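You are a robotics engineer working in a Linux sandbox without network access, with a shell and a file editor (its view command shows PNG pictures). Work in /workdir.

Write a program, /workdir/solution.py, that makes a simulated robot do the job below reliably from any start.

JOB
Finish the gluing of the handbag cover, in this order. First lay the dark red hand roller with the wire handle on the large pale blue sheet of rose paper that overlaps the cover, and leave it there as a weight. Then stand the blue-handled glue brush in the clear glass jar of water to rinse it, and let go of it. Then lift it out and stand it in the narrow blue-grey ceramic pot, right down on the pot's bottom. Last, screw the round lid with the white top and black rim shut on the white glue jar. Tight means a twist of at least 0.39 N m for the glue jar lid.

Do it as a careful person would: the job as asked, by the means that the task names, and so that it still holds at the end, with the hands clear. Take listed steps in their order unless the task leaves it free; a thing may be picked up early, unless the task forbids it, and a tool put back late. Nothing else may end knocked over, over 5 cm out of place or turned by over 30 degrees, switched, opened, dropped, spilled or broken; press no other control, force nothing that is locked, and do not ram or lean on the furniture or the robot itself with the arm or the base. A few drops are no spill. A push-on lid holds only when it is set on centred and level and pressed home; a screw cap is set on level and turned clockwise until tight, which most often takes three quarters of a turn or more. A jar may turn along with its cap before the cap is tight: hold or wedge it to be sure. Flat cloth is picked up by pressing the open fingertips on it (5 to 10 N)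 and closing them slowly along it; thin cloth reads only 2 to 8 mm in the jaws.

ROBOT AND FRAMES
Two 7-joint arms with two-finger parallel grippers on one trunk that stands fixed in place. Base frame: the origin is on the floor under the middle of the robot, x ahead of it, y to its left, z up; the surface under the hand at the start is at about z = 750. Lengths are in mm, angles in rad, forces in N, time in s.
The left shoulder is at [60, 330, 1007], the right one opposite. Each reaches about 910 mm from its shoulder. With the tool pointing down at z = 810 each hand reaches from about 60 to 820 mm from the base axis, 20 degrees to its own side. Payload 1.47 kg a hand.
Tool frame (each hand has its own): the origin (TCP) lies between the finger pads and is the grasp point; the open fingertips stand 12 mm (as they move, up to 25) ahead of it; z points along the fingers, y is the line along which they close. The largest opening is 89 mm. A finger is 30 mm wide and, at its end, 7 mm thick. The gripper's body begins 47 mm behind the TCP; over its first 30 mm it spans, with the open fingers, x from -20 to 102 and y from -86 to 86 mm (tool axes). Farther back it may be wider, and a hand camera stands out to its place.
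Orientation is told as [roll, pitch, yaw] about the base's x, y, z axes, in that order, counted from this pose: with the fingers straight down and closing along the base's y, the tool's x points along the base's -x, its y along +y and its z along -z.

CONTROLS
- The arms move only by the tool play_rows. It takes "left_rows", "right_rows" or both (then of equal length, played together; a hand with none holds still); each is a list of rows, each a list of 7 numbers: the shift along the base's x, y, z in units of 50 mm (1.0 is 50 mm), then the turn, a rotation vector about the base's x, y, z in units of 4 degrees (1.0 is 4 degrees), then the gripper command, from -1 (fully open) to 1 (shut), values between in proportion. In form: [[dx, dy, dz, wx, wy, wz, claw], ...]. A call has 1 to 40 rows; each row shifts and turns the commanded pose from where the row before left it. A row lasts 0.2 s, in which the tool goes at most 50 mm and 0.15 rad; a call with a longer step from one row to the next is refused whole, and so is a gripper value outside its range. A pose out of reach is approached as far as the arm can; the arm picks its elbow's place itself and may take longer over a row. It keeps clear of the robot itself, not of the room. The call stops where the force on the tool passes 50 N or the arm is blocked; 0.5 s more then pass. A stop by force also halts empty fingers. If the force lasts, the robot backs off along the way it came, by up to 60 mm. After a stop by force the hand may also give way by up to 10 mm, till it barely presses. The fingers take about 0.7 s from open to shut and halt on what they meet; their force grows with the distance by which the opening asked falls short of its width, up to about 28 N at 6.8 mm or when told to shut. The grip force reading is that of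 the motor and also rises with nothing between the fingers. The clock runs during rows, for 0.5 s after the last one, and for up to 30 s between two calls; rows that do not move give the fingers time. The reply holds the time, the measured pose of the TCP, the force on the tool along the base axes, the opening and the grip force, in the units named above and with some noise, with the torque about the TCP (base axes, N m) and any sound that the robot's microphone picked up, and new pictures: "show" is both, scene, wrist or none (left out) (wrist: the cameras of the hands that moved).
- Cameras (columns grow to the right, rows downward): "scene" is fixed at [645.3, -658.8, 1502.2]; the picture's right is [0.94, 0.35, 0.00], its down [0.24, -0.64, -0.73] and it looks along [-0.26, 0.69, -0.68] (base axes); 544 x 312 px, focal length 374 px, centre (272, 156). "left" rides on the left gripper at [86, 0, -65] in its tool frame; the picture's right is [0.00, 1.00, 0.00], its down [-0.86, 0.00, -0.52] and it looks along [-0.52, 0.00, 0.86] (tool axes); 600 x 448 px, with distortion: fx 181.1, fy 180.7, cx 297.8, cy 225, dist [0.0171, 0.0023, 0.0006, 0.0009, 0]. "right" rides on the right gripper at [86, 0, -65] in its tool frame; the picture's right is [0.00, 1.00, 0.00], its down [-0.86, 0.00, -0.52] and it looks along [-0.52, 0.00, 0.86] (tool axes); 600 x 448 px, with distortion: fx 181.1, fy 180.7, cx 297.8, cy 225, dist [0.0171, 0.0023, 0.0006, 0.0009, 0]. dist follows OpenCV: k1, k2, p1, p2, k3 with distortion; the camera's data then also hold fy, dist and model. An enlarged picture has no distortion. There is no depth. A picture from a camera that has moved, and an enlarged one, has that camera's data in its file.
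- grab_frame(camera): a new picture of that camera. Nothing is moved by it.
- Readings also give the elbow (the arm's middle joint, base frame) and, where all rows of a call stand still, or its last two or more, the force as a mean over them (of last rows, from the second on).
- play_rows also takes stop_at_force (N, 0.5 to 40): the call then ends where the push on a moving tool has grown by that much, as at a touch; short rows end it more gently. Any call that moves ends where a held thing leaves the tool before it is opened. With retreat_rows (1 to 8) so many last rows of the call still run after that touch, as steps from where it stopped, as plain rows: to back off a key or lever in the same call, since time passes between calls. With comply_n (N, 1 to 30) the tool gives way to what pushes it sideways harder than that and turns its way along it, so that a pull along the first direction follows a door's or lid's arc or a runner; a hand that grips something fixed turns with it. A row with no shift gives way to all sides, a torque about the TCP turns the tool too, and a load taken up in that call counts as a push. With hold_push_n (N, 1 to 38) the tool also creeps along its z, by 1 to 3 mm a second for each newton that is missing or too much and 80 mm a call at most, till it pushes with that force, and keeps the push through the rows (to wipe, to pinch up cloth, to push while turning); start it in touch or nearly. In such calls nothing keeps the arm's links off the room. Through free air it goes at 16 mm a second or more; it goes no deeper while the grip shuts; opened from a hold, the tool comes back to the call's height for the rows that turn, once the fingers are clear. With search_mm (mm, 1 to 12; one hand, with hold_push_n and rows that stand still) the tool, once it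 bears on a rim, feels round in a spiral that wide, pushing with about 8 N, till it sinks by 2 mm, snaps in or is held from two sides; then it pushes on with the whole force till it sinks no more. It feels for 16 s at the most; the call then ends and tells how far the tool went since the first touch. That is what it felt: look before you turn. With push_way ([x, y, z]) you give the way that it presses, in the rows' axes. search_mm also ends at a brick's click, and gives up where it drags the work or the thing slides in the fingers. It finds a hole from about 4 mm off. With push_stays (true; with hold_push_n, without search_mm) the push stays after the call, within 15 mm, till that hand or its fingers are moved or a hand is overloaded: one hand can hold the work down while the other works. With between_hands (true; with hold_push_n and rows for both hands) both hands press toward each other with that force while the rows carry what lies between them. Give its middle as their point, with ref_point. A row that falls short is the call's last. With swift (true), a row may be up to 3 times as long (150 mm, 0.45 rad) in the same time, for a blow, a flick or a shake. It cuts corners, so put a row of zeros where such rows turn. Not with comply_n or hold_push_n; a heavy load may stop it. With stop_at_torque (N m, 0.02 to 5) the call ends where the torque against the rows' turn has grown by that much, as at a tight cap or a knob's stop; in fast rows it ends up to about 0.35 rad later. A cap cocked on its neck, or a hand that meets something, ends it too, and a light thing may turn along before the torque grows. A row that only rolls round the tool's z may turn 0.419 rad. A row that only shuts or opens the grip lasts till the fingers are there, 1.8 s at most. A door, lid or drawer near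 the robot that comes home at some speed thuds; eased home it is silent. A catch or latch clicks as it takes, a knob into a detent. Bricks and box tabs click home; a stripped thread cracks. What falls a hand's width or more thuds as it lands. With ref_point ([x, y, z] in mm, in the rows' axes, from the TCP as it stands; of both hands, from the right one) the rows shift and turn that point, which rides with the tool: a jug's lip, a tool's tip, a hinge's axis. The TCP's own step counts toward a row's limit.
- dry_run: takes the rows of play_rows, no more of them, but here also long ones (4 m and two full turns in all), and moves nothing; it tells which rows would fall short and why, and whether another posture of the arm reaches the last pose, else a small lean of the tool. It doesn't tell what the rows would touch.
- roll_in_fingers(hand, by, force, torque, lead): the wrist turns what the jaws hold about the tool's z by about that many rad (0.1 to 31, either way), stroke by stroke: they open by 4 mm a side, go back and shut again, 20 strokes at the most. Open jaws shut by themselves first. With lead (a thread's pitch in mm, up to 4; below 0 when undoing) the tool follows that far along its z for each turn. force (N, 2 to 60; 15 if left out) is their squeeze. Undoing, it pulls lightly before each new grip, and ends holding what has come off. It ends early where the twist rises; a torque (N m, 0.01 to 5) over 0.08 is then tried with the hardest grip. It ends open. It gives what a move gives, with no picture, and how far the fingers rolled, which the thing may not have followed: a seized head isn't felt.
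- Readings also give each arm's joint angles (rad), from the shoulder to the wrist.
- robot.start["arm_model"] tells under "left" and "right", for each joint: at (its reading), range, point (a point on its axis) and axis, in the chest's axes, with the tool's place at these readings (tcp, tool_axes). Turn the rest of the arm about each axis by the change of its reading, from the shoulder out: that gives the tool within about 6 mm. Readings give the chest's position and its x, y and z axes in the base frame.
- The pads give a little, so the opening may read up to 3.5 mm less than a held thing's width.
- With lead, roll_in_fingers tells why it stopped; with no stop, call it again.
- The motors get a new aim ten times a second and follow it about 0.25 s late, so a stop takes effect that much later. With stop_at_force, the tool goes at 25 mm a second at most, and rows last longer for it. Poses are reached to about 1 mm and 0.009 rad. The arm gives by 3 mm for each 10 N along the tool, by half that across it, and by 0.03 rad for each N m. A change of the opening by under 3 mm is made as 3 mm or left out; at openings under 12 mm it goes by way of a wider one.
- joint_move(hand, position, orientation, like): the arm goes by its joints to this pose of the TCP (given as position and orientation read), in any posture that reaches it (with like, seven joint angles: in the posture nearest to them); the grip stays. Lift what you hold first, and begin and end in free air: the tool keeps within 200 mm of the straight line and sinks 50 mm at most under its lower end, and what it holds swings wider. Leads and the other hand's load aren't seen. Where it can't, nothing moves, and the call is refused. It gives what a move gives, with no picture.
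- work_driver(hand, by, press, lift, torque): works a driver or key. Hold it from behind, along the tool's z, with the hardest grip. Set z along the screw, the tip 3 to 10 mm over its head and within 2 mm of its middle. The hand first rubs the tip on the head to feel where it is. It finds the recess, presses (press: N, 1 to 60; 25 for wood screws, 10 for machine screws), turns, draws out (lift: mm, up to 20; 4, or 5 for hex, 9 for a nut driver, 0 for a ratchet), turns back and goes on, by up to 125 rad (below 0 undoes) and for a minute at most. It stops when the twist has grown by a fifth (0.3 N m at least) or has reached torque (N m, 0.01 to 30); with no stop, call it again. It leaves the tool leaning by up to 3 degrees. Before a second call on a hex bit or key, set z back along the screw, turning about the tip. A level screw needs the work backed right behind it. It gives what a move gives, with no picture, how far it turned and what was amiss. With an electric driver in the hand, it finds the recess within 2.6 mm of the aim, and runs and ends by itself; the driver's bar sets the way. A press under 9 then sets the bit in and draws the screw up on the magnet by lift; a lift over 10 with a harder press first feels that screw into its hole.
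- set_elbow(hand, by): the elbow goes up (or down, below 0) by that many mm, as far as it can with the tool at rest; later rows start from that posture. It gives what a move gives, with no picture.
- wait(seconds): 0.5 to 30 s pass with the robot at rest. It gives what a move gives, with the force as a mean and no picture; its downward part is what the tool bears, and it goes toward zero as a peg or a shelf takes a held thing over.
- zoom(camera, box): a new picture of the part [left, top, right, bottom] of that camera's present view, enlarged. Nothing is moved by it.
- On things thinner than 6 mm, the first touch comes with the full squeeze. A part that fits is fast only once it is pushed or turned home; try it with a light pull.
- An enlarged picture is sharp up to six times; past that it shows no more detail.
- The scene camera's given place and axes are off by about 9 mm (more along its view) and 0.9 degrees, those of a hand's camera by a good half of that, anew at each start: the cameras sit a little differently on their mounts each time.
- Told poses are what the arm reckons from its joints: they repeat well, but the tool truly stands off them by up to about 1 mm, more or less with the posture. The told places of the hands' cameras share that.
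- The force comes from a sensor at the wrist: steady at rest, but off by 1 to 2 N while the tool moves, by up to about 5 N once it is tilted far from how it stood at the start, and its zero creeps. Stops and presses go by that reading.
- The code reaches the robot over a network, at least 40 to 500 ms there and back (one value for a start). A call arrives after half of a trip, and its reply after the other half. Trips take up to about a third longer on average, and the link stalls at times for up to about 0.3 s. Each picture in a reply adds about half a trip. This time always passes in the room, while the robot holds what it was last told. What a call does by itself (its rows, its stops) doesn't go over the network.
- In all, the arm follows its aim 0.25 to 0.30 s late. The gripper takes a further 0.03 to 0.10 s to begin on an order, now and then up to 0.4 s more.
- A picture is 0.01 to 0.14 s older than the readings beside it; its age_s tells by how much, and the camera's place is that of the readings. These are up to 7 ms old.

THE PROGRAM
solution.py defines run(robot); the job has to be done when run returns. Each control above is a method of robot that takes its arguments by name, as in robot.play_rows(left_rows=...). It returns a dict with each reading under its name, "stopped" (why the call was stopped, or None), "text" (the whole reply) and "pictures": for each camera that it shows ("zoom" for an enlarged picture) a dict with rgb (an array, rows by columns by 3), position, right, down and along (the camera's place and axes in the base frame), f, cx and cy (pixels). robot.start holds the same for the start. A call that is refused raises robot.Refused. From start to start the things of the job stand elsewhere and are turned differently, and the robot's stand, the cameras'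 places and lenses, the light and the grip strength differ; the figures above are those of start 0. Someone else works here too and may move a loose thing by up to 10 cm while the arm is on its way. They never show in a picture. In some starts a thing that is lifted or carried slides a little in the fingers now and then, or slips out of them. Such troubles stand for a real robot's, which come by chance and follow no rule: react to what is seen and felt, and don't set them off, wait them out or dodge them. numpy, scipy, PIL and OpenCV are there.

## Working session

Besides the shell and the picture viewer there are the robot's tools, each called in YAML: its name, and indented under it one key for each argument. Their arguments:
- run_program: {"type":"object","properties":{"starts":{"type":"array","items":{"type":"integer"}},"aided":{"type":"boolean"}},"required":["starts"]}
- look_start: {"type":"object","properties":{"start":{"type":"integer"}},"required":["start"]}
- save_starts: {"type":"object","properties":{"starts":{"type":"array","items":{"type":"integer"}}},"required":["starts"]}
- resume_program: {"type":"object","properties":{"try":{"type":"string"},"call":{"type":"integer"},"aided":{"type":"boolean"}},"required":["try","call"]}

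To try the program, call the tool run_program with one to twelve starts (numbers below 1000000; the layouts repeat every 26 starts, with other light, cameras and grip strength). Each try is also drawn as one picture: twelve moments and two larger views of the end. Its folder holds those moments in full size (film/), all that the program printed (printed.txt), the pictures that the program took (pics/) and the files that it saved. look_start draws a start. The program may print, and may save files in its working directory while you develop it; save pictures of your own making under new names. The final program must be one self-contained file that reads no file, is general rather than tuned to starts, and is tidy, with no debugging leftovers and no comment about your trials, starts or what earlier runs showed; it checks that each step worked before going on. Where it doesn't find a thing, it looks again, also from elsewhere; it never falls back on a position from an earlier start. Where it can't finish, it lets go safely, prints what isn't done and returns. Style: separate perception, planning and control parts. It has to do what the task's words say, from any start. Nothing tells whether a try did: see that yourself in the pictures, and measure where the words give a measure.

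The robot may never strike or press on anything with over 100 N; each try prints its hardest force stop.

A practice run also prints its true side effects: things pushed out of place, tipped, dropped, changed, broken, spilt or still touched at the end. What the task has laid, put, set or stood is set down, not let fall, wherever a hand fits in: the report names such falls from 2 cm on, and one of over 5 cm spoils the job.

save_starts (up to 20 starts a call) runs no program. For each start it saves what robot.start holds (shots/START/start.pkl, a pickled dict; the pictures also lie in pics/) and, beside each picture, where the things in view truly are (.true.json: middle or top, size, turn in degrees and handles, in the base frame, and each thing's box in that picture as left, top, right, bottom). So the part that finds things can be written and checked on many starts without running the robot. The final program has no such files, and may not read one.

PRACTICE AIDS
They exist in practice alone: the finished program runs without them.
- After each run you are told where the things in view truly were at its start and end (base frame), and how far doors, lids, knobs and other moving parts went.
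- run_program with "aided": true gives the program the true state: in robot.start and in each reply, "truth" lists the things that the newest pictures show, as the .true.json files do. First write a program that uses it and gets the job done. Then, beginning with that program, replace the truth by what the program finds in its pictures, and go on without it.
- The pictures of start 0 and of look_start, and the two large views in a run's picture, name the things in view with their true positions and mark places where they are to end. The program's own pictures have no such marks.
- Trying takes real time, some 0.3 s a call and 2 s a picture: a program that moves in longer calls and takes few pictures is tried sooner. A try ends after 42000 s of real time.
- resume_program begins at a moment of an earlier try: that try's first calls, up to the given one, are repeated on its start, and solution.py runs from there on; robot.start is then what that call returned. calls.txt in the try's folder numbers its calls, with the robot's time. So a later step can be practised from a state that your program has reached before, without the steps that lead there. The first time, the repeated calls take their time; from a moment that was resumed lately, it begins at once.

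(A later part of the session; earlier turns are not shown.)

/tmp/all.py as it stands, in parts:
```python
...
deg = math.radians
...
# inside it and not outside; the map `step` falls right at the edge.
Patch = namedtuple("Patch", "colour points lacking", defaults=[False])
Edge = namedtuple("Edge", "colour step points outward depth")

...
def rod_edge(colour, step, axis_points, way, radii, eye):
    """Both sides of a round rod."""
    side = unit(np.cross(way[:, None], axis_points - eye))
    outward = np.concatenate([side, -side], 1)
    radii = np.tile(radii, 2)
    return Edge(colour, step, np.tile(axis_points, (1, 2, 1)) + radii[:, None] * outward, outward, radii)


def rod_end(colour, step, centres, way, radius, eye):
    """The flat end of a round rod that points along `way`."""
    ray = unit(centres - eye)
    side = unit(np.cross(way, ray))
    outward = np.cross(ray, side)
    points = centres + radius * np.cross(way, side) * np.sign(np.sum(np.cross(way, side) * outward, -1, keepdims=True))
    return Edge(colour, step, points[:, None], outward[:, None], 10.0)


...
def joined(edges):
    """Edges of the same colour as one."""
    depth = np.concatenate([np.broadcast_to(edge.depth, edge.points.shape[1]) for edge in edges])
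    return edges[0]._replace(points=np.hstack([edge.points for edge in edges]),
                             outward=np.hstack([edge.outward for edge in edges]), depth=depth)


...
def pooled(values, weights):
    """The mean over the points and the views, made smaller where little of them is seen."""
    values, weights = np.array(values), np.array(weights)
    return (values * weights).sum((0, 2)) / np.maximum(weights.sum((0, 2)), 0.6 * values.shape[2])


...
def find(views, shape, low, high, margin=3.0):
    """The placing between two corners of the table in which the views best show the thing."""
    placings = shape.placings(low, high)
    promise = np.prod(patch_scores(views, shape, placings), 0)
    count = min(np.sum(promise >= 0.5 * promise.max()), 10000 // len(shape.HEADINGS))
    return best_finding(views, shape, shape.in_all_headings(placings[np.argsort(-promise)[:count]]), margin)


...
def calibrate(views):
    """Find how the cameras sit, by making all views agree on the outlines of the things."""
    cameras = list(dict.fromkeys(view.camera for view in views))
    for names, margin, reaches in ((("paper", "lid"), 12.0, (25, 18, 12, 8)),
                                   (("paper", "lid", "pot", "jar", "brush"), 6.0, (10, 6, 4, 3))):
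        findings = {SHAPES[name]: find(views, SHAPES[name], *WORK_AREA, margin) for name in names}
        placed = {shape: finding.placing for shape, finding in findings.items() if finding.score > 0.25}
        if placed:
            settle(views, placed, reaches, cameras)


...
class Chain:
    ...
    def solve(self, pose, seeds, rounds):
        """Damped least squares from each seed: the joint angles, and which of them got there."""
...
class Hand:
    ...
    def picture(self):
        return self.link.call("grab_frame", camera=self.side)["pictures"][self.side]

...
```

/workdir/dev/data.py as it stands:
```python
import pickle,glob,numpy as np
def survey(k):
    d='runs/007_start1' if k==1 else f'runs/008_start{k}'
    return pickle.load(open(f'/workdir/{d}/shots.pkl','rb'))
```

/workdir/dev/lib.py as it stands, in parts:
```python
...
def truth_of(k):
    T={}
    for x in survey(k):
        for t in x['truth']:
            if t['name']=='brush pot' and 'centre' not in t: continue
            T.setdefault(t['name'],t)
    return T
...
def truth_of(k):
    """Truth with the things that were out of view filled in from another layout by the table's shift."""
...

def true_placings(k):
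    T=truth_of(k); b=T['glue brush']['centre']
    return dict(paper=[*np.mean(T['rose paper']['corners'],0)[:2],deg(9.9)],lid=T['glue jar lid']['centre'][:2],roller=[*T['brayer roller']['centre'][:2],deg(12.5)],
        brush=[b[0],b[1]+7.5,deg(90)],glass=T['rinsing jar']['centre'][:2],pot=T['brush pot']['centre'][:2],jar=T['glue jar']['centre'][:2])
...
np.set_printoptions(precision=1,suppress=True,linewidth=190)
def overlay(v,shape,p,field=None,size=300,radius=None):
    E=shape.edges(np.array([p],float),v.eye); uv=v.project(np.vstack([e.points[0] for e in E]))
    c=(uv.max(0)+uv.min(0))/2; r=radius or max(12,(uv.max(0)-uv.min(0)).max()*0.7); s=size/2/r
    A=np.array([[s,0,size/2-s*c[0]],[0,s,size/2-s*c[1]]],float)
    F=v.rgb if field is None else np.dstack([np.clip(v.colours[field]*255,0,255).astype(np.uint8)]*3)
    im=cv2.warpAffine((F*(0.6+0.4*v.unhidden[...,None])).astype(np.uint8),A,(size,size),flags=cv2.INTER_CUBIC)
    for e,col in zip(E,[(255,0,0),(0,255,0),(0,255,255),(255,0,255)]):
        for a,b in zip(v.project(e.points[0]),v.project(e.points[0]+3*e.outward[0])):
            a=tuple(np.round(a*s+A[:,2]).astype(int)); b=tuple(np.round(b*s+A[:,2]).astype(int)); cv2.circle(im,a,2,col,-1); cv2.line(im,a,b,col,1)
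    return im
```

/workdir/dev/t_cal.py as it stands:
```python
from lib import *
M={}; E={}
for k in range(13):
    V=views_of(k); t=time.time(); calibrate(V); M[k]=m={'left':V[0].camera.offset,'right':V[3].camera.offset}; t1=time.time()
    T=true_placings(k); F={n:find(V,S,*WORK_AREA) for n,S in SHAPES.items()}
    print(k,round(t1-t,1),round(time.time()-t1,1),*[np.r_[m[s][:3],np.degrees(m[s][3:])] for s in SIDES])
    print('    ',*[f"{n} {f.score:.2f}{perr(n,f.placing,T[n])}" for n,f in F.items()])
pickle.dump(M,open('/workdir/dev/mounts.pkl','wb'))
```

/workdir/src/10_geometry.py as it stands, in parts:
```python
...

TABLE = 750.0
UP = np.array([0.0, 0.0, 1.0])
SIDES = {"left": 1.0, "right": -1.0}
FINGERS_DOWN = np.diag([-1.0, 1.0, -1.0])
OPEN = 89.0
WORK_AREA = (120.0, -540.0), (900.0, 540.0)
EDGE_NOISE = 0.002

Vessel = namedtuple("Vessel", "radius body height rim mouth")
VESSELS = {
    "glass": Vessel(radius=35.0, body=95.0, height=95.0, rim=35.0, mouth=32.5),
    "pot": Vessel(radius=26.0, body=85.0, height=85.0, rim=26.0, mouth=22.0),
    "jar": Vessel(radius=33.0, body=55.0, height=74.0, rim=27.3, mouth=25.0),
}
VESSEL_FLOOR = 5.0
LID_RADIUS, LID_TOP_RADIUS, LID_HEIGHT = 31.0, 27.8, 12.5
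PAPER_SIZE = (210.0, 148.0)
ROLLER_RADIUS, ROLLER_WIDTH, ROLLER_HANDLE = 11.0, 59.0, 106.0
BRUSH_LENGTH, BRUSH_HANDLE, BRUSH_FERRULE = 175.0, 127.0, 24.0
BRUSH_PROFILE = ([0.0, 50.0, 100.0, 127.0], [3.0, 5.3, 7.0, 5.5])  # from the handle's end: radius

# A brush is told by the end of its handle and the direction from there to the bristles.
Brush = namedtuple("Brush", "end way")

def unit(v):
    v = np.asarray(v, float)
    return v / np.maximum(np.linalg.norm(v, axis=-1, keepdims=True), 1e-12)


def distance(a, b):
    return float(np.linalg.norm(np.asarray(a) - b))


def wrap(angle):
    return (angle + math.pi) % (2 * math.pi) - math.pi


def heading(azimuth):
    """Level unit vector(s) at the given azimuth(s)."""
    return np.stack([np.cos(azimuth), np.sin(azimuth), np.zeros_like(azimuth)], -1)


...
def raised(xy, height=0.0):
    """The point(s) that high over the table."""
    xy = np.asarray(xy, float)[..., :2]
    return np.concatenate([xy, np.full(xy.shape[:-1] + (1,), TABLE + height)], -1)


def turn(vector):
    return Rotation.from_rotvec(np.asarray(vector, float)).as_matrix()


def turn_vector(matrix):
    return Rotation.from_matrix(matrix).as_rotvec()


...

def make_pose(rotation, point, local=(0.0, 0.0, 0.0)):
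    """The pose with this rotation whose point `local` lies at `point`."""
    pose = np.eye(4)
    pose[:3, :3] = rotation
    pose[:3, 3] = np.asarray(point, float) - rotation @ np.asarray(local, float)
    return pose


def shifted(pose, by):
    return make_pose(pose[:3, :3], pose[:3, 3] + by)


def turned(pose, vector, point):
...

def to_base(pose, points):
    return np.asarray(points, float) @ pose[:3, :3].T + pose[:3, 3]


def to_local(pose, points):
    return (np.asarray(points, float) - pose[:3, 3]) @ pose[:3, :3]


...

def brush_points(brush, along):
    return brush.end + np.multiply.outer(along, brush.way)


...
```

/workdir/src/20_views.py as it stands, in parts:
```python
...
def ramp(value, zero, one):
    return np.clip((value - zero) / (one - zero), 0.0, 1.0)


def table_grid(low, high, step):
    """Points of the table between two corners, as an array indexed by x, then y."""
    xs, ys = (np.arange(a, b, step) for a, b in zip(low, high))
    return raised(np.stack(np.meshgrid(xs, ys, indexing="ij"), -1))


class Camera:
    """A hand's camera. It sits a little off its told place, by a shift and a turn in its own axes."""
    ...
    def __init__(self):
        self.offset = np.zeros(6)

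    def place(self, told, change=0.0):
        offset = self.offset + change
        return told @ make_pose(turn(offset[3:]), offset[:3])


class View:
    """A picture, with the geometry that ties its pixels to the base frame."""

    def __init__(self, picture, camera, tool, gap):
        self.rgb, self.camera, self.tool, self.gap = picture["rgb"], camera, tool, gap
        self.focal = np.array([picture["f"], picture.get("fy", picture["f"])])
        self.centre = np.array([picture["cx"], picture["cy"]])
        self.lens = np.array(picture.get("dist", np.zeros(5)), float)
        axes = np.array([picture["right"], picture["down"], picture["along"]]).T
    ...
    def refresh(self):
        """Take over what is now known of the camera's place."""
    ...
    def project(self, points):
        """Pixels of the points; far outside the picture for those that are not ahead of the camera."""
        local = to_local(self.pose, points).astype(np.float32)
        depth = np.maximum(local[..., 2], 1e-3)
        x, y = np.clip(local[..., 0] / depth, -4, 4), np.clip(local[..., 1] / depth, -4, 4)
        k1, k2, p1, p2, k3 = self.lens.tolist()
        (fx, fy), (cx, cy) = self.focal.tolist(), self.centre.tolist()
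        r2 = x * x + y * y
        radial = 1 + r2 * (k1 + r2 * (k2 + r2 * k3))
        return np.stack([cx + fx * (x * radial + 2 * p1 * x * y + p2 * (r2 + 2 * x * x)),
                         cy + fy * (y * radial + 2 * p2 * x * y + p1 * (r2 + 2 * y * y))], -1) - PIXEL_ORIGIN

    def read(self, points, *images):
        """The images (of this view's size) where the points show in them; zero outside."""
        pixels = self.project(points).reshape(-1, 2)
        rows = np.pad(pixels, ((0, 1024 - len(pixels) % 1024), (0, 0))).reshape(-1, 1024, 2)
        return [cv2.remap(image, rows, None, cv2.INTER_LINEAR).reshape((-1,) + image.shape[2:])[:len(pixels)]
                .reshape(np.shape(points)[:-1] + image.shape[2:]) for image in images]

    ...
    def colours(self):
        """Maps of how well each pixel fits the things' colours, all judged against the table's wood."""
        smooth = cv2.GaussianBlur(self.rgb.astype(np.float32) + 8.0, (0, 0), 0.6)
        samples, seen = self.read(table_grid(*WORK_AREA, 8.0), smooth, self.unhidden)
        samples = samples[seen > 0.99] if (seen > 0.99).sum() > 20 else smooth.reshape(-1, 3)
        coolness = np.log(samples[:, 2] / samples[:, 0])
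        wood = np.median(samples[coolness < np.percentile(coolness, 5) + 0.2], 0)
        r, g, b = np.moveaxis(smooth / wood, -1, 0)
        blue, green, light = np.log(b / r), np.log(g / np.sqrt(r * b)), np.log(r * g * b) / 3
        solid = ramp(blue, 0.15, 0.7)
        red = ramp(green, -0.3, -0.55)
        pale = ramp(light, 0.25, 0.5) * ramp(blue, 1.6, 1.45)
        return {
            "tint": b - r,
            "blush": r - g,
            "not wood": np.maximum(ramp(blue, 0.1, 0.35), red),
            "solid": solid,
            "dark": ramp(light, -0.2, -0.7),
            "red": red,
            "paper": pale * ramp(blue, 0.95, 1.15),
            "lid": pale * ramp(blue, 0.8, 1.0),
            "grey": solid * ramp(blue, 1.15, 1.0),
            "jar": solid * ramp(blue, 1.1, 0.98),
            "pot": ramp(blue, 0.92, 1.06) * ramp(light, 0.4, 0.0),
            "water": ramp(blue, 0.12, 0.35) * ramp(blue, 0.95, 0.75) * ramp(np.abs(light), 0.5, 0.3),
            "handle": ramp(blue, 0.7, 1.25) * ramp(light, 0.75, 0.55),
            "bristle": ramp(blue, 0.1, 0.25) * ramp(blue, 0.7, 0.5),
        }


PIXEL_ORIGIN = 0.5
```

View /workdir/v/a.png

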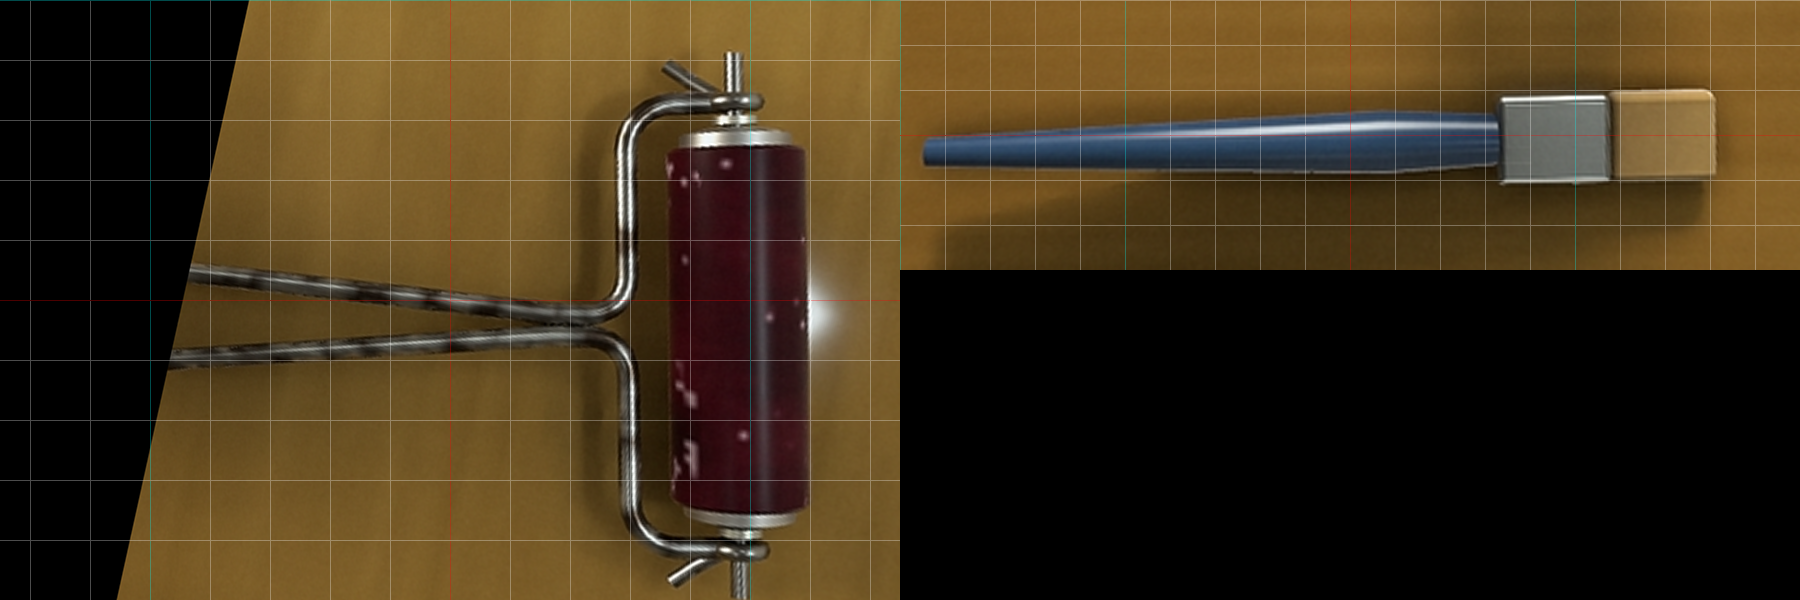

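```bash
cd /workdir; python3 - <<'EOF'
import re
p='/workdir/src/10_geometry.py'; s=open(p).read()
head=s[:s.index('TABLE = 750.0')]
consts='''TABLE = 750.0
WORK_AREA = (120.0, -540.0), (900.0, 540.0)
UP = np.array([0.0, 0.0, 1.0])
SIDES = {"left": 1.0, "right": -1.0}
FINGERS_DOWN = np.diag([-1.0, 1.0, -1.0])
OPEN = 89.0
CAMERA_PLACE = np.array([86.0, 0.0, -65.0])  # in the tool frame

# Each thing has a frame of its own. That of a vessel, of the lid and of the paper lies in the middle
# of its underside. The roller's lies on the table under its middle, with x pointing away from the
# handle. The brush's lies where its handle is gripped, with z pointing to the bristles.
Vessel = namedtuple("Vessel", "radius height mouth")
VESSELS = {"glass": Vessel(35.0, 95.0, 32.5), "pot": Vessel(26.0, 85.0, 22.0), "jar": Vessel(33.0, 74.0, 25.0)}
VESSEL_FLOOR = 5.0
LID_RADIUS, LID_TOP_RADIUS, LID_HEIGHT = 31.0, 27.8, 12.5
PAPER_SIZE = np.array([210.0, 148.0])
ROLLER_RADIUS, ROLLER_HANDLE = 11.0, 106.0
BRUSH_END, BRUSH_FERRULE, BRUSH_BRISTLES, BRUSH_TIP = -32.0, 95.0, 119.0, 143.0  # along its z
BRUSH_PROFILE = [-32.0, 18.0, 68.0, 95.0], [3.0, 5.3, 7.0, 5.5]  # the handle's radius along z


'''
s=head+consts+s[s.index('def unit(v)'):s.index('def brush_points')]
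s=s.replace('''def make_pose(rotation, point, local=(0.0, 0.0, 0.0)):
    """The pose with this rotation whose point `local` lies at `point`."""
    pose = np.eye(4)
    pose[:3, :3] = rotation
    pose[:3, 3] = np.asarray(point, float) - rotation @ np.asarray(local, float)
    return pose
''','''def make_pose(rotation, point, local=(0.0, 0.0, 0.0)):
    """The pose(s) with this rotation whose point `local` lies at `point`."""
    origin = np.asarray(point, float) - rotation @ np.asarray(local, float)
    pose = np.zeros(origin.shape[:-1] + (4, 4))
    pose[..., :3, :3], pose[..., :3, 3], pose[..., 3, 3] = rotation, origin, 1.0
    return pose


def nudged(pose, twist):
    """The pose(s) after a shift and a turn about its own origin, six numbers in the base's axes."""
    return make_pose(turn(twist[..., 3:]) @ pose[:3, :3], pose[:3, 3] + twist[..., :3])
''').replace('''def to_base(pose, points):
    return np.asarray(points, float) @ pose[:3, :3].T + pose[:3, 3]
''','''def to_base(pose, points):
    """Points of a frame in the base frame; for many poses, a set of points for each."""
    origin = pose[:3, 3] if pose.ndim == 2 else pose[:, None, :3, 3]
    return np.asarray(points, float) @ np.swapaxes(pose[..., :3, :3], -1, -2) + origin
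''')
s+='''def along_z(distances):
    return np.multiply.outer(distances, UP)


def circle(count):
    return heading(np.arange(count) * 2 * math.pi / count)
'''
open(p,'w').write(s)

p='/workdir/src/20_views.py'; s=open(p).read()
s=s.replace(" - PIXEL_ORIGIN"," - 0.5").replace("\n\nPIXEL_ORIGIN = 0.5\n","")
s=s.replace('''        self.offset = np.zeros(6)

''','''        self.offset = np.zeros(6)
        self.wood = None

''').replace('''        return told @ make_pose(turn(offset[3:]), offset[:3])
''','''        return told @ make_pose(turn(offset[3:]), offset[:3])

    def wood_among(self, colours):
        """The colour of the table's wood, which is the warmest one around, among these of a picture."""
        coolness = np.log(colours[:, 2] / colours[:, 0])
        warmest = np.percentile(coolness, 15) if self.wood is None else math.log(self.wood[2] / self.wood[0])
        wooden = colours[np.abs(coolness - warmest) < 0.2]
        if len(wooden) > 30:
            self.wood = np.median(wooden, 0)
        return self.wood
''').replace('''        samples = samples[seen > 0.99] if (seen > 0.99).sum() > 20 else smooth.reshape(-1, 3)
        coolness = np.log(samples[:, 2] / samples[:, 0])
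        wood = np.median(samples[coolness < np.percentile(coolness, 5) + 0.2], 0)
        r, g, b = np.moveaxis(smooth / wood, -1, 0)
''','''        r, g, b = np.moveaxis(smooth / self.camera.wood_among(samples[seen > 0.99]), -1, 0)
''').replace('''            "dark": ramp(light, -0.2, -0.7),
''','').replace('''            "bristle": ramp(blue, 0.1, 0.25) * ramp(blue, 0.7, 0.5),
''','''            "blue": ramp(blue, 0.95, 1.4),
''')
open(p,'w').write(s)
EOF
cat > src/22_shapes.py <<'EOF'
# A shape tells how a thing looks from `eye`, for many poses at once. A patch is a set of points that
# have a colour, or lack it. An edge is a stretch of outline with that colour up to `depth` inside of
# it and not outside; the colour map `step` falls right at the edge.
Patch = namedtuple("Patch", "colour points lacking", defaults=[False])
Edge = namedtuple("Edge", "colour step points outward depth")


def flat_edge(colour, step, poses, points, outward, eye, depth):
    """An edge of a face that lies across the thing's z."""
    points = to_base(poses, points)
    tangents = np.cross(UP, outward) @ np.swapaxes(poses[:, :3, :3], 1, 2)
    return Edge(colour, step, points, unit(np.cross(points - eye, tangents)), depth)


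def rod_sides(colour, step, centres, way, radii, eye):
    """Both sides of a round rod."""
    side = unit(np.cross(way[:, None], centres - eye))
    outward, radii = np.hstack([side, -side]), np.tile(radii, 2)
    return Edge(colour, step, np.hstack([centres, centres]) + radii[:, None] * outward, outward, radii)


def rod_end(colour, step, centres, way, radius, eye):
    """The flat end of a round rod that points along `way`."""
    ray = unit(centres - eye)
    side = unit(np.cross(way, ray))
    outward = np.cross(ray, side)
    rim = centres + radius * unit(outward - way * np.sum(outward * way, 1, keepdims=True))
    points = rim[:, None] + np.array([[-0.2], [0.0], [0.2]]) * radius * side[:, None]
    return Edge(colour, step, points, np.repeat(outward[:, None], 3, 1), 10.0)


def joined(*edges):
    """Edges of the same colour as one."""
    depth = np.concatenate([np.broadcast_to(edge.depth, edge.points.shape[1]) for edge in edges])
    return edges[0]._replace(points=np.hstack([edge.points for edge in edges]),
                             outward=np.hstack([edge.outward for edge in edges]), depth=depth)


class Shape:
    """The defaults suit a round thing: how to search for it on the table, and what score proves it."""

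    spacing, headings, convincing = 5.0, [0.0], 0.3
    lying, anchor = np.eye(3), np.zeros(3)  # its axes at heading 0; the point that a search grid places
    height = 0.0  # of that point

    @property
    def freedoms(self):
        return np.diag([30.0, 30.0, 0.0, 0.0, 0.0, 0.5])[[0, 1, 5] if len(self.headings) > 1 else [0, 1]]

    def laid(self, spots, azimuth):
        return make_pose(turn(UP * azimuth) @ self.lying, raised(spots, self.height), self.anchor)


class VesselShape(Shape):
    """An upright round thing, given by its radii at some heights; `inner` is the colour in its mouth."""

    def __init__(self, inner, outer, profile, convincing):
        self.inner, self.outer, self.convincing = inner, outer, convincing
        self.heights, self.radii = np.array(profile).T

    def patches(self, poses):
        return [Patch(self.inner, to_base(poses, self.heights[-1] * UP + 0.55 * self.radii[-1] * circle(6))),
                Patch(self.outer, to_base(poses, along_z([0.1, 0.35, 0.6]) * self.heights[-1]))]

    def edges(self, poses, eye):
        feet, around = poses[:, :3, 3], circle(24)
        growth = 1.0 / np.maximum(eye[2] - TABLE - self.heights, 5.0)
        widest = ((((feet - eye) @ around.T)[..., None] + self.radii) * growth).argmax(-1)
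        arcs = feet[:, None] + self.radii[widest, None] * around + along_z(self.heights[widest])
        away = (feet - eye)[:, :2]
        swing = np.arccos(-self.radii[0] / np.maximum(np.linalg.norm(away, axis=1, keepdims=True), self.radii[0]))
        sides = heading(np.arctan2(away[:, 1:], away[:, :1]) + swing * np.repeat([-1.0, 1.0], 4))
        walls = feet[:, None] + self.radii[0] * sides + along_z([0.2, 0.4, 0.6, 0.8] * 2) * self.heights[1]
        return [joined(Edge(self.outer, "tint", arcs, unit(np.cross(arcs - eye, np.cross(UP, around))), 15.0),
                       Edge(self.outer, "tint", walls, sides, 15.0))]


class LidShape(Shape):
    convincing = 0.45

    def patches(self, poses):
        return [Patch("lid", to_base(poses, LID_HEIGHT * UP + 0.6 * LID_TOP_RADIUS * circle(8))),
                Patch("lid", to_base(poses, LID_HEIGHT * UP + 1.2 * LID_RADIUS * circle(8)), lacking=True)]

    def edges(self, poses, eye):
        return [flat_edge("lid", "tint", poses, LID_HEIGHT * UP + LID_TOP_RADIUS * circle(32), circle(32), eye, 15.0)]


class PaperShape(Shape):
    spacing, headings, convincing = 12.0, np.arange(0.0, math.pi, deg(6)), 0.45

    def patches(self, poses):
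        return [Patch("paper", to_base(poses, np.vstack([35.0 * circle(8), 62.0 * circle(12)])))]

    def edges(self, poses, eye):
        outward = np.repeat(circle(4), 10, 0)
        square = outward + np.cross(UP, outward) * np.tile(np.linspace(-0.88, 0.88, 10), 4)[:, None]
        return [flat_edge("paper", "tint", poses, square * [*PAPER_SIZE / 2, 0.0] + 0.6 * UP, outward, eye, 30.0)]


class RollerShape(Shape):
    """`ground` names the colour map that tells the wire from what the roller lies on."""

    headings, convincing = np.arange(0.0, 2 * math.pi, deg(6)), 0.15

    def __init__(self, ground):
        self.ground = ground

    def patches(self, poses):
        return [Patch("red", to_base(poses, ROLLER_RADIUS * UP + 4.0 * circle(4)))]

    def edges(self, poses, eye):
        axle = to_base(poses, [(0.0, y, ROLLER_RADIUS) for y in np.linspace(-28.0, 28.0, 7)])
        across = poses[:, :3, 1]
        rubber = joined(rod_sides("red", "blush", axle[:, 1:-1], across, np.full(5, 10.0), eye),
                        rod_end("red", "blush", axle[:, 0], -across, 2.0, eye),
                        rod_end("red", "blush", axle[:, -1], across, 2.0, eye))
        wire = np.array([(-x, side * (1.2 + 0.085 * x), 9.5 - 0.075 * x) for side in (-1, 1) for x in range(32, 95, 8)])
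        return [rubber, flat_edge(self.ground, self.ground, poses, wire, np.sign(wire * [0, 1, 0]), eye, 1.7)]


class BrushShape(Shape):
    """The brush, or only its handle up to `shown` along its z."""

    headings, convincing = np.arange(0.0, 2 * math.pi, deg(5)), 0.15
    lying, anchor, height = turn([0.0, deg(92.5), 0.0]), along_z(63.0), 7.0

    def __init__(self, shown=BRUSH_TIP):
        self.shown = shown

    def patches(self, poses):
        spots = to_base(poses, [self.anchor])
        return [Patch("handle", spots), Patch("handle", spots + 20.0 * circle(8), lacking=True)] * (self.shown > 90)

    def edges(self, poses, eye):
        way = poses[:, :3, 2]
        along = np.linspace(BRUSH_END + 6.0, min(self.shown, BRUSH_FERRULE) - 6.0, 12)
        end, ferrule, bristles = np.moveaxis(to_base(poses, along_z([BRUSH_END, BRUSH_FERRULE, BRUSH_BRISTLES])), 1, 0)
        sides = rod_sides("handle", "tint", to_base(poses, along_z(along)), way, np.interp(along, *BRUSH_PROFILE), eye)
        handle = [sides, rod_end("handle", "tint", end, -way, 3.0, eye)]
        if self.shown < BRUSH_TIP:
            return [joined(*handle)]
        head = rod_sides("grey", "tint", to_base(poses, along_z([101.0, 107.0, 113.0])), way, np.full(3, 8.0), eye)
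        return [joined(*handle, rod_end("handle", "blue", ferrule, way, 5.0, eye)),
                joined(head, rod_end("grey", "solid", bristles, way, 5.0, eye))]


SHAPES = {
    "paper": PaperShape(),
    "lid": LidShape(),
    "roller": RollerShape("not wood"),
    "brush": BrushShape(),
    "glass": VesselShape("water", "water", [(3.0, 33.0), (43.0, 33.0)], 0.2),
    "pot": VesselShape("pot", "solid", [(0.0, 26.0), (85.0, 26.0)], 0.3),
    "jar": VesselShape("jar", "solid", [(0.0, 33.0), (55.0, 33.0), (74.0, 27.3)], 0.4),
}


EOF
cat > src/24_fitting.py <<'EOF'
EDGE_NOISE = 0.002  # rad, as seen from the camera

# A fit changes a thing's pose only by its freedoms: twists, each as large as it may well be off.
Fit = namedtuple("Fit", "shape pose freedoms")
Finding = namedtuple("Finding", "pose score")


def pooled(readings):
    """The mean over the points and the views, made smaller where little of them is seen."""
    values, weights = np.moveaxis(np.array(readings), 1, 0)
    return (values * weights).sum((0, 2)) / np.maximum(weights.sum((0, 2)), 0.5 * values.shape[2])


def patch_scores(views, shape, poses):
    def reading(view, patch):
        colour, seen = view.read(patch.points, view.colours[patch.colour], view.unhidden)
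        return 1.0 - colour if patch.lacking else colour, seen

    return [pooled([reading(view, patch) for view in views]) for patch in shape.patches(poses)]


def edge_scores(views, shape, poses, margin):
    """For each edge: how much more of its colour lies `margin` inside of it than that far outside."""
    def reading(view, edge):
        reach = np.maximum(margin, 1.6 * np.linalg.norm(edge.points - view.eye, axis=-1) / view.focal[0])
        offsets = np.stack([-np.minimum(reach, edge.depth), reach])[..., None]
        colour, seen = view.read(edge.points + offsets * edge.outward, view.colours[edge.colour], view.unhidden)
        return colour[0] - colour[1], seen[0] * seen[1]

    readings = [[reading(view, edge) for edge in shape.edges(poses, view.eye)] for view in views]
    return [pooled(of_edge) for of_edge in zip(*readings)]


def scores(views, shape, poses, margin=3.0):
    """From 0 to 1: how well the views show the thing in each pose."""
    parts = patch_scores(views, shape, poses) + edge_scores(views, shape, poses, margin)
    return np.prod(np.maximum(parts, 0.01), 0)


def trace_edges(view, shape, pose, reach):
    """Look across the outline for its true place: planes through the eye, in its axes, and their weights."""
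    planes, weights = [], []
    for edge in shape.edges(pose[None], view.eye):
        points, outward = edge.points[0], edge.outward[0]
        pixel = np.linalg.norm(points - view.eye, axis=1) / view.focal[0]
        offsets = np.maximum(reach, 3.5 * pixel)[:, None] * np.linspace(-1.0, 1.0, 31)
        step, colour, seen = view.read(points[:, None] + offsets[..., None] * outward[:, None],
                                       view.colours[edge.step], view.colours[edge.colour], view.unhidden)
        fall = ndimage.gaussian_filter1d(-np.diff(step), 1.0, mode="nearest")
        inner = ndimage.maximum_filter1d(colour, 10, origin=4)
        outer = ndimage.minimum_filter1d(colour, 10, origin=-5)
        clarity = np.maximum(inner[:, :-1] - outer[:, 1:], 0.0)
        rows, peak = np.arange(len(points)), (fall * clarity).argmax(1)
        share = np.maximum(fall - 0.5 * fall[rows, peak, None], 0.0) * (np.abs(np.arange(30) - peak[:, None]) < 7)
        offset = (share * (offsets[:, 1:] + offsets[:, :-1]) / 2).sum(1) / (share.sum(1) + 1e-9)
        ray = unit(points + offset[:, None] * outward - view.eye)
        planes.append(unit(outward - ray * np.sum(outward * ray, 1, keepdims=True)) @ view.pose[:3, :3])
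        weights.append(ramp(clarity[rows, peak], 0.2, 0.6) * (seen.min(1) > 0.99) * (peak > 0) * (peak < 29))
    return np.vstack(planes), np.concatenate(weights)


def edge_misses(camera_pose, shape, poses, planes):
    """For each pose of the thing: the angles by which its outline misses the planes."""
    points = np.hstack([edge.points for edge in shape.edges(poses, camera_pose[:3, 3])])
    return np.sum(unit(to_local(camera_pose, points)) * planes, -1)


def robust_step(misses, slopes, weights, tolerance, drift):
    """The change of the unknowns that best removes the misses and their drift, with outliers discounted."""
    change = np.zeros(len(drift))
    for _ in range(8):
        trust = weights / (1 + ((misses + slopes @ change) / tolerance) ** 2) / EDGE_NOISE ** 2
        change = -np.linalg.solve((slopes.T * trust) @ slopes + np.eye(len(drift)), (slopes.T * trust) @ misses + drift)
    return change


def settle(views, fits, reaches, cameras=()):
    """The things' poses that fit the edges seen; the places of `cameras` are fitted along with them."""
    ends = np.cumsum([6] * len(cameras) + [len(fit.freedoms) for fit in fits])
    columns = [slice(*pair) for pair in zip([0, *ends], ends)]
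    unknown = np.zeros(ends[-1])
    for camera, column in zip(cameras, columns):
        unknown[column] = camera.offset / camera.PLAY
    tiny = 0.003
    for reach in reaches:
        misses, slopes, weights = [], [], []
        for view, (fit, column) in itertools.product(views, zip(fits, columns[len(cameras):])):
            trials = unknown[column] + tiny * np.eye(len(fit.freedoms) + 1)[:, 1:]
            poses = nudged(fit.pose, trials @ fit.freedoms)
            planes, weight = trace_edges(view, fit.shape, poses[0], reach)
            miss = edge_misses(view.pose, fit.shape, poses, planes)
            slope = np.zeros((len(weight), len(unknown)))
            slope[:, column] = (miss[1:] - miss[0]).T / tiny
            if view.camera in cameras:
                moved = [edge_misses(view.camera.place(view.told, tiny * step), fit.shape, poses[:1], planes)[0]
                         for step in np.diag(Camera.PLAY)]
                slope[:, columns[cameras.index(view.camera)]] = (moved - miss[0]).T / tiny
            misses.append(miss[0])
            slopes.append(slope)
            weights.append(weight)
        nearest = min(distance(view.eye, fit.pose[:3, 3]) for view in views for fit in fits)
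        tolerance = max(EDGE_NOISE, 0.25 * reach / nearest)
        unknown += robust_step(np.concatenate(misses), np.vstack(slopes), np.concatenate(weights), tolerance, unknown)
        for camera, column in zip(cameras, columns):
            camera.offset = unknown[column] * camera.PLAY
        for view in views if cameras else ():
            view.refresh()
    return [nudged(fit.pose, unknown[column] @ fit.freedoms) for fit, column in zip(fits, columns[len(cameras):])]


def best_finding(views, shape, poses, freedoms, margin=3.0):
    """Settle the most promising of the poses, and tell the best one."""
    rough = scores(views, shape, poses, max(margin, 6.0))
    findings = []
    while len(findings) < 4 and rough.max() > 0.6 * max([0.0, *(finding.score for finding in findings)]):
        start = poses[rough.argmax()]
        rough[np.linalg.norm((poses - start)[:, :3] * [80.0, 80.0, 80.0, 1.0], axis=(1, 2)) < 20.0] = 0.0
        pose, = settle(views, [Fit(shape, start, freedoms)], (margin + 6.0, margin + 3.0, margin))
        findings.append(Finding(pose, scores(views, shape, pose[None], margin)[0]))
    return max(findings, key=lambda finding: finding.score)


def find_on_table(views, shape, low, high, margin=3.0):
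    """The pose on the table, between two corners, in which the views best show the thing."""
    spots = table_grid(low, high, shape.spacing).reshape(-1, 3)
    promise = np.prod(patch_scores(views, shape, shape.laid(spots, 0.0)), 0)
    spots = spots[np.argsort(-promise)[:min(np.sum(promise >= 0.5 * promise.max()), 8000 // len(shape.headings))]]
    poses = np.vstack([shape.laid(spots, azimuth) for azimuth in shape.headings])
    return best_finding(views, shape, poses, shape.freedoms, margin)


def find_near(views, shape, pose, freedoms, counts):
    """The pose in which the views best show the thing; each freedom is searched in `counts` steps each way."""
    steps = [np.linspace(-1.0, 1.0, 2 * count + 1) * (count > 0) for count in counts]
    return best_finding(views, shape, nudged(pose, np.array(list(itertools.product(*steps))) @ freedoms), freedoms)


def calibrate(views):
    """Find how the cameras sit, by making all views agree on the outlines of the things."""
    cameras = list(dict.fromkeys(view.camera for view in views))
    for names, margin, reaches in ((("paper", "lid"), 12.0, (25, 18, 12, 8)),
                                   (("paper", "lid", "pot", "jar", "brush"), 6.0, (10, 6, 4, 3))):
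        findings = {SHAPES[name]: find_on_table(views, SHAPES[name], *WORK_AREA, margin) for name in names}
        fits = [Fit(shape, pose, shape.freedoms) for shape, (pose, score) in findings.items() if score > shape.convincing]
        if fits:
            settle(views, fits, reaches, cameras)


EOF
python3 - <<'EOF'
p='/workdir/dev/lib.py'; s=open(p).read()
s=s[:s.index('def true_placings')]+'''def true_poses(k):
    T=truth_of(k); b=T['glue brush']['centre']; L=lambda n,p,a=0: SHAPES[n].laid(np.array(p[:2],float),a)
    return dict(paper=L('paper',np.mean(T['rose paper']['corners'],0),deg(9.7)),lid=L('lid',T['glue jar lid']['centre']),roller=L('roller',T['brayer roller']['centre'],deg(12.5)),
        brush=L('brush',[b[0],b[1]+7.5],deg(90)),glass=L('glass',T['rinsing jar']['centre']),pot=L('pot',T['brush pot']['centre']),jar=L('jar',T['glue jar']['centre']))
def perr(n,p,t):
    a=turn_vector(p[:3,:3]@t[:3,:3].T)[2]; e=(p-t)[:2,3]
    return e if len(SHAPES[n].headings)==1 else np.r_[e,np.degrees(wrap(a*2)/2 if n=='paper' else a)]
np.set_printoptions(precision=1,suppress=True,linewidth=190)
'''+s[s.index('def overlay'):].replace("np.array([p],float)","p[None]")
open(p,'w').write(s)
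p='/workdir/dev/t_cal.py'; s=open(p).read()
s=s.replace('true_placings','true_poses').replace('find(V','find_on_table(V').replace('f.placing','f.pose')
open(p,'w').write(s)
EOF
cd dev; python3 t_cal.py
```

```text
0 2.8 1.9 [ 3.4 -0.2  1.6  0.4 -0.5  0.7] [ 4.6 -0.5 -0.4  0.4 -0.3  0.6]
     paper 0.84[ 0.  -0.6 -0.1] lid 1.00[-1.   1.1] roller 0.40[-1.1  0.4 -3.8] brush 0.29[-0.6 -1.9 -0.3] glass 0.66[0.7 0.5] pot 0.67[-0.6 -0.2] jar 0.92[-0.3  0.3]
1 2.4 1.9 [-0.1 -4.6 -0.5  0.6 -0.  -0.6] [-3.8 -4.2 -9.9 -0.4 -0.6 -0.1]
     paper 0.84[-1.5 -0.6  0.1] lid 1.00[-1.5  1.2] roller 0.51[-1.4 -0.2 -0.2] brush 0.29[-2.9 -4.   0. ] glass 0.60[-1.5 -0.9] pot 0.74[-1.4 -0.7] jar 0.87[-1.2 -0.2]
2 2.5 1.8 [ 2.8  0.3  0.4  0.2  0.3 -0.5] [-1.1 -3.7  8.2  0.   0.7 -0.6]
     paper 0.85[-1.8 -0.1  0.4] lid 1.00[-0.2  1.6] roller 0.50[-0.9  0.4  0.3] brush 0.35[-0.7 -3.9 -0.1] glass 0.53[-2.4 -0.7] pot 0.56[-1.4 -4.2] jar 0.88[-0.6 -1.5]
3 2.6 1.7 [ 2.9  3.9  7.1 -0.  -0.   0.8] [-2.6  2.1  0.3 -0.2 -0.2  0.1]
     paper 0.85[ 0.5 -1.6 -0.4] lid 0.99[-2.1  0.4] roller 0.49[-1.4 -0.  -0.4] brush 0.31[-0.8 -1.4 -0.6] glass 0.49[1.5 1.2] pot 0.88[-1.5  1.1] jar 0.93[0.1 0.8]
4 2.6 1.9 [ 0.6 -1.8  6.8 -0.2  0.1  0.1] [ 2.6  3.6 -3.3  0.  -0.3  0.4]
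     paper 0.83[ 0.9 -1.8 -0.4] lid 1.00[-1.3 -1.1] roller 0.44[-1.1 -2.7 -2.5] brush 0.31[-1.8  1.3 -0.9] glass 0.68[1. 1.] pot 0.80[-2.  -1.4] jar 0.83[-1.9  0.7]
5 2.7 1.9 [-0.6  3.4 -4.3  1.1 -0.4 -0.2] [ 1.2  0.4  7.4  0.   0.3 -0.2]
     paper 0.85[-1.4 -0.6  0. ] lid 1.00[-1.6  1.8] roller 0.54[-2.1 -1.  -3.6] brush 0.36[-1.   0.3 -0.2] glass 0.53[-0.3  0.5] pot 0.72[-0.4  0. ] jar 0.80[-0.4  0.1]
6 3.0 2.0 [ 0.2  0.4  3.8  0.4  0.3 -0. ] [-1.2  5.5 -1.1 -0.2  0.4 -0.1]
     paper 0.84[-1.7 -1.2 -0.2] lid 1.00[-3.   0.6] roller 0.48[-3.4  0.4 -2.4] brush 0.29[-2.8 -1.9 -0.6] glass 0.39[-0.3  0.9] pot 0.82[-2.1 -0.2] jar 0.78[-2.3  0.3]
7 2.6 2.0 [ 0.4  0.4 -6.9  0.2  0.2 -0. ] [-3.6 -0.4 11.1  0.  -0.3  0.2]
     paper 0.78[ 0.4 -0.7 -0.1] lid 0.95[-0.3  0.5] roller 0.43[-0.4  0.4  0.5] brush 0.27[-0.5 -4.4  0.3] glass 0.72[1.4 0.3] pot 0.70[-0.8 -0.6] jar 0.91[0.2 0.4]
8 2.7 2.0 [-1.9  0.8 -2.4  0.3 -0.1 -0. ] [-3.2  4.1  0.7  0.1 -0.2 -0.2]
     paper 0.84[ 0.9 -0.7 -0.3] lid 0.99[-0.7  0.3] roller 0.50[-0.4 -0.3 -0.4] brush 0.27[-2.1 -2.3 -0.8] glass 0.78[0.2 1.4] pot 0.77[-0.6  0.2] jar 0.87[-0.7 -1.5]
9 2.7 2.1 [ 1.6  2.6  4.4 -0.   0.2  0. ] [ 1.1  1.2 14.4 -0.3 -0.  -0.1]
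     paper 0.82[-0.6 -0.2  0.1] lid 0.99[-0.7  2.3] roller 0.40[-1.2  1.9  1. ] brush 0.31[ 0.1 -2.7 -0.5] glass 0.47[0.3 0.9] pot 0.78[1.2 1.7] jar 0.91[0.7 1.2]
10 2.7 1.9 [-3.3  3.6 -8.1  0.2  0.9  0. ] [ 1.8  1.6 -5.6 -0.1  0.6 -0.8]
     paper 0.85[-1.7 -0.3  0.3] lid 0.99[-0.2  1.9] roller 0.48[-1.1  1.6  0.4] brush 0.32[-1.3 -2.7 -0.2] glass 0.75[-0.5 -1.4] pot 0.69[ 2.4 -3.1] jar 0.83[ 1.5 -2.7]
11 2.6 1.9 [-1.5  6.9 -3.4 -0.1  0.3 -0.2] [-1.7 -0.5  4.9 -0.   0.4 -0.6]
     paper 0.86[-1.2 -0.4  0.2] lid 0.96[-0.8  1.6] roller 0.51[-1.2  0.5  0.2] brush 0.36[-0.9 -2.4 -0.1] glass 0.75[-1.2  0.2] pot 0.81[-0.8 -0.3] jar 0.76[-0.3 -1.6]
12 2.8 2.0 [ -0.5   2.7 -16.6   0.2  -0.1  -0. ] [ 1.   0.3 -3.8  0.1  0.5  0.1]
     paper 0.84[ 0.5 -0.9 -0.4] lid 0.98[-1.6 -0.1] roller 0.51[-1.3  0.2 -0.3] brush 0.34[-1.8 -1.2 -0.8] glass 0.58[-0.1  0.2] pot 0.70[-2.4  0.1] jar 0.94[-1.7 -0.2]
```

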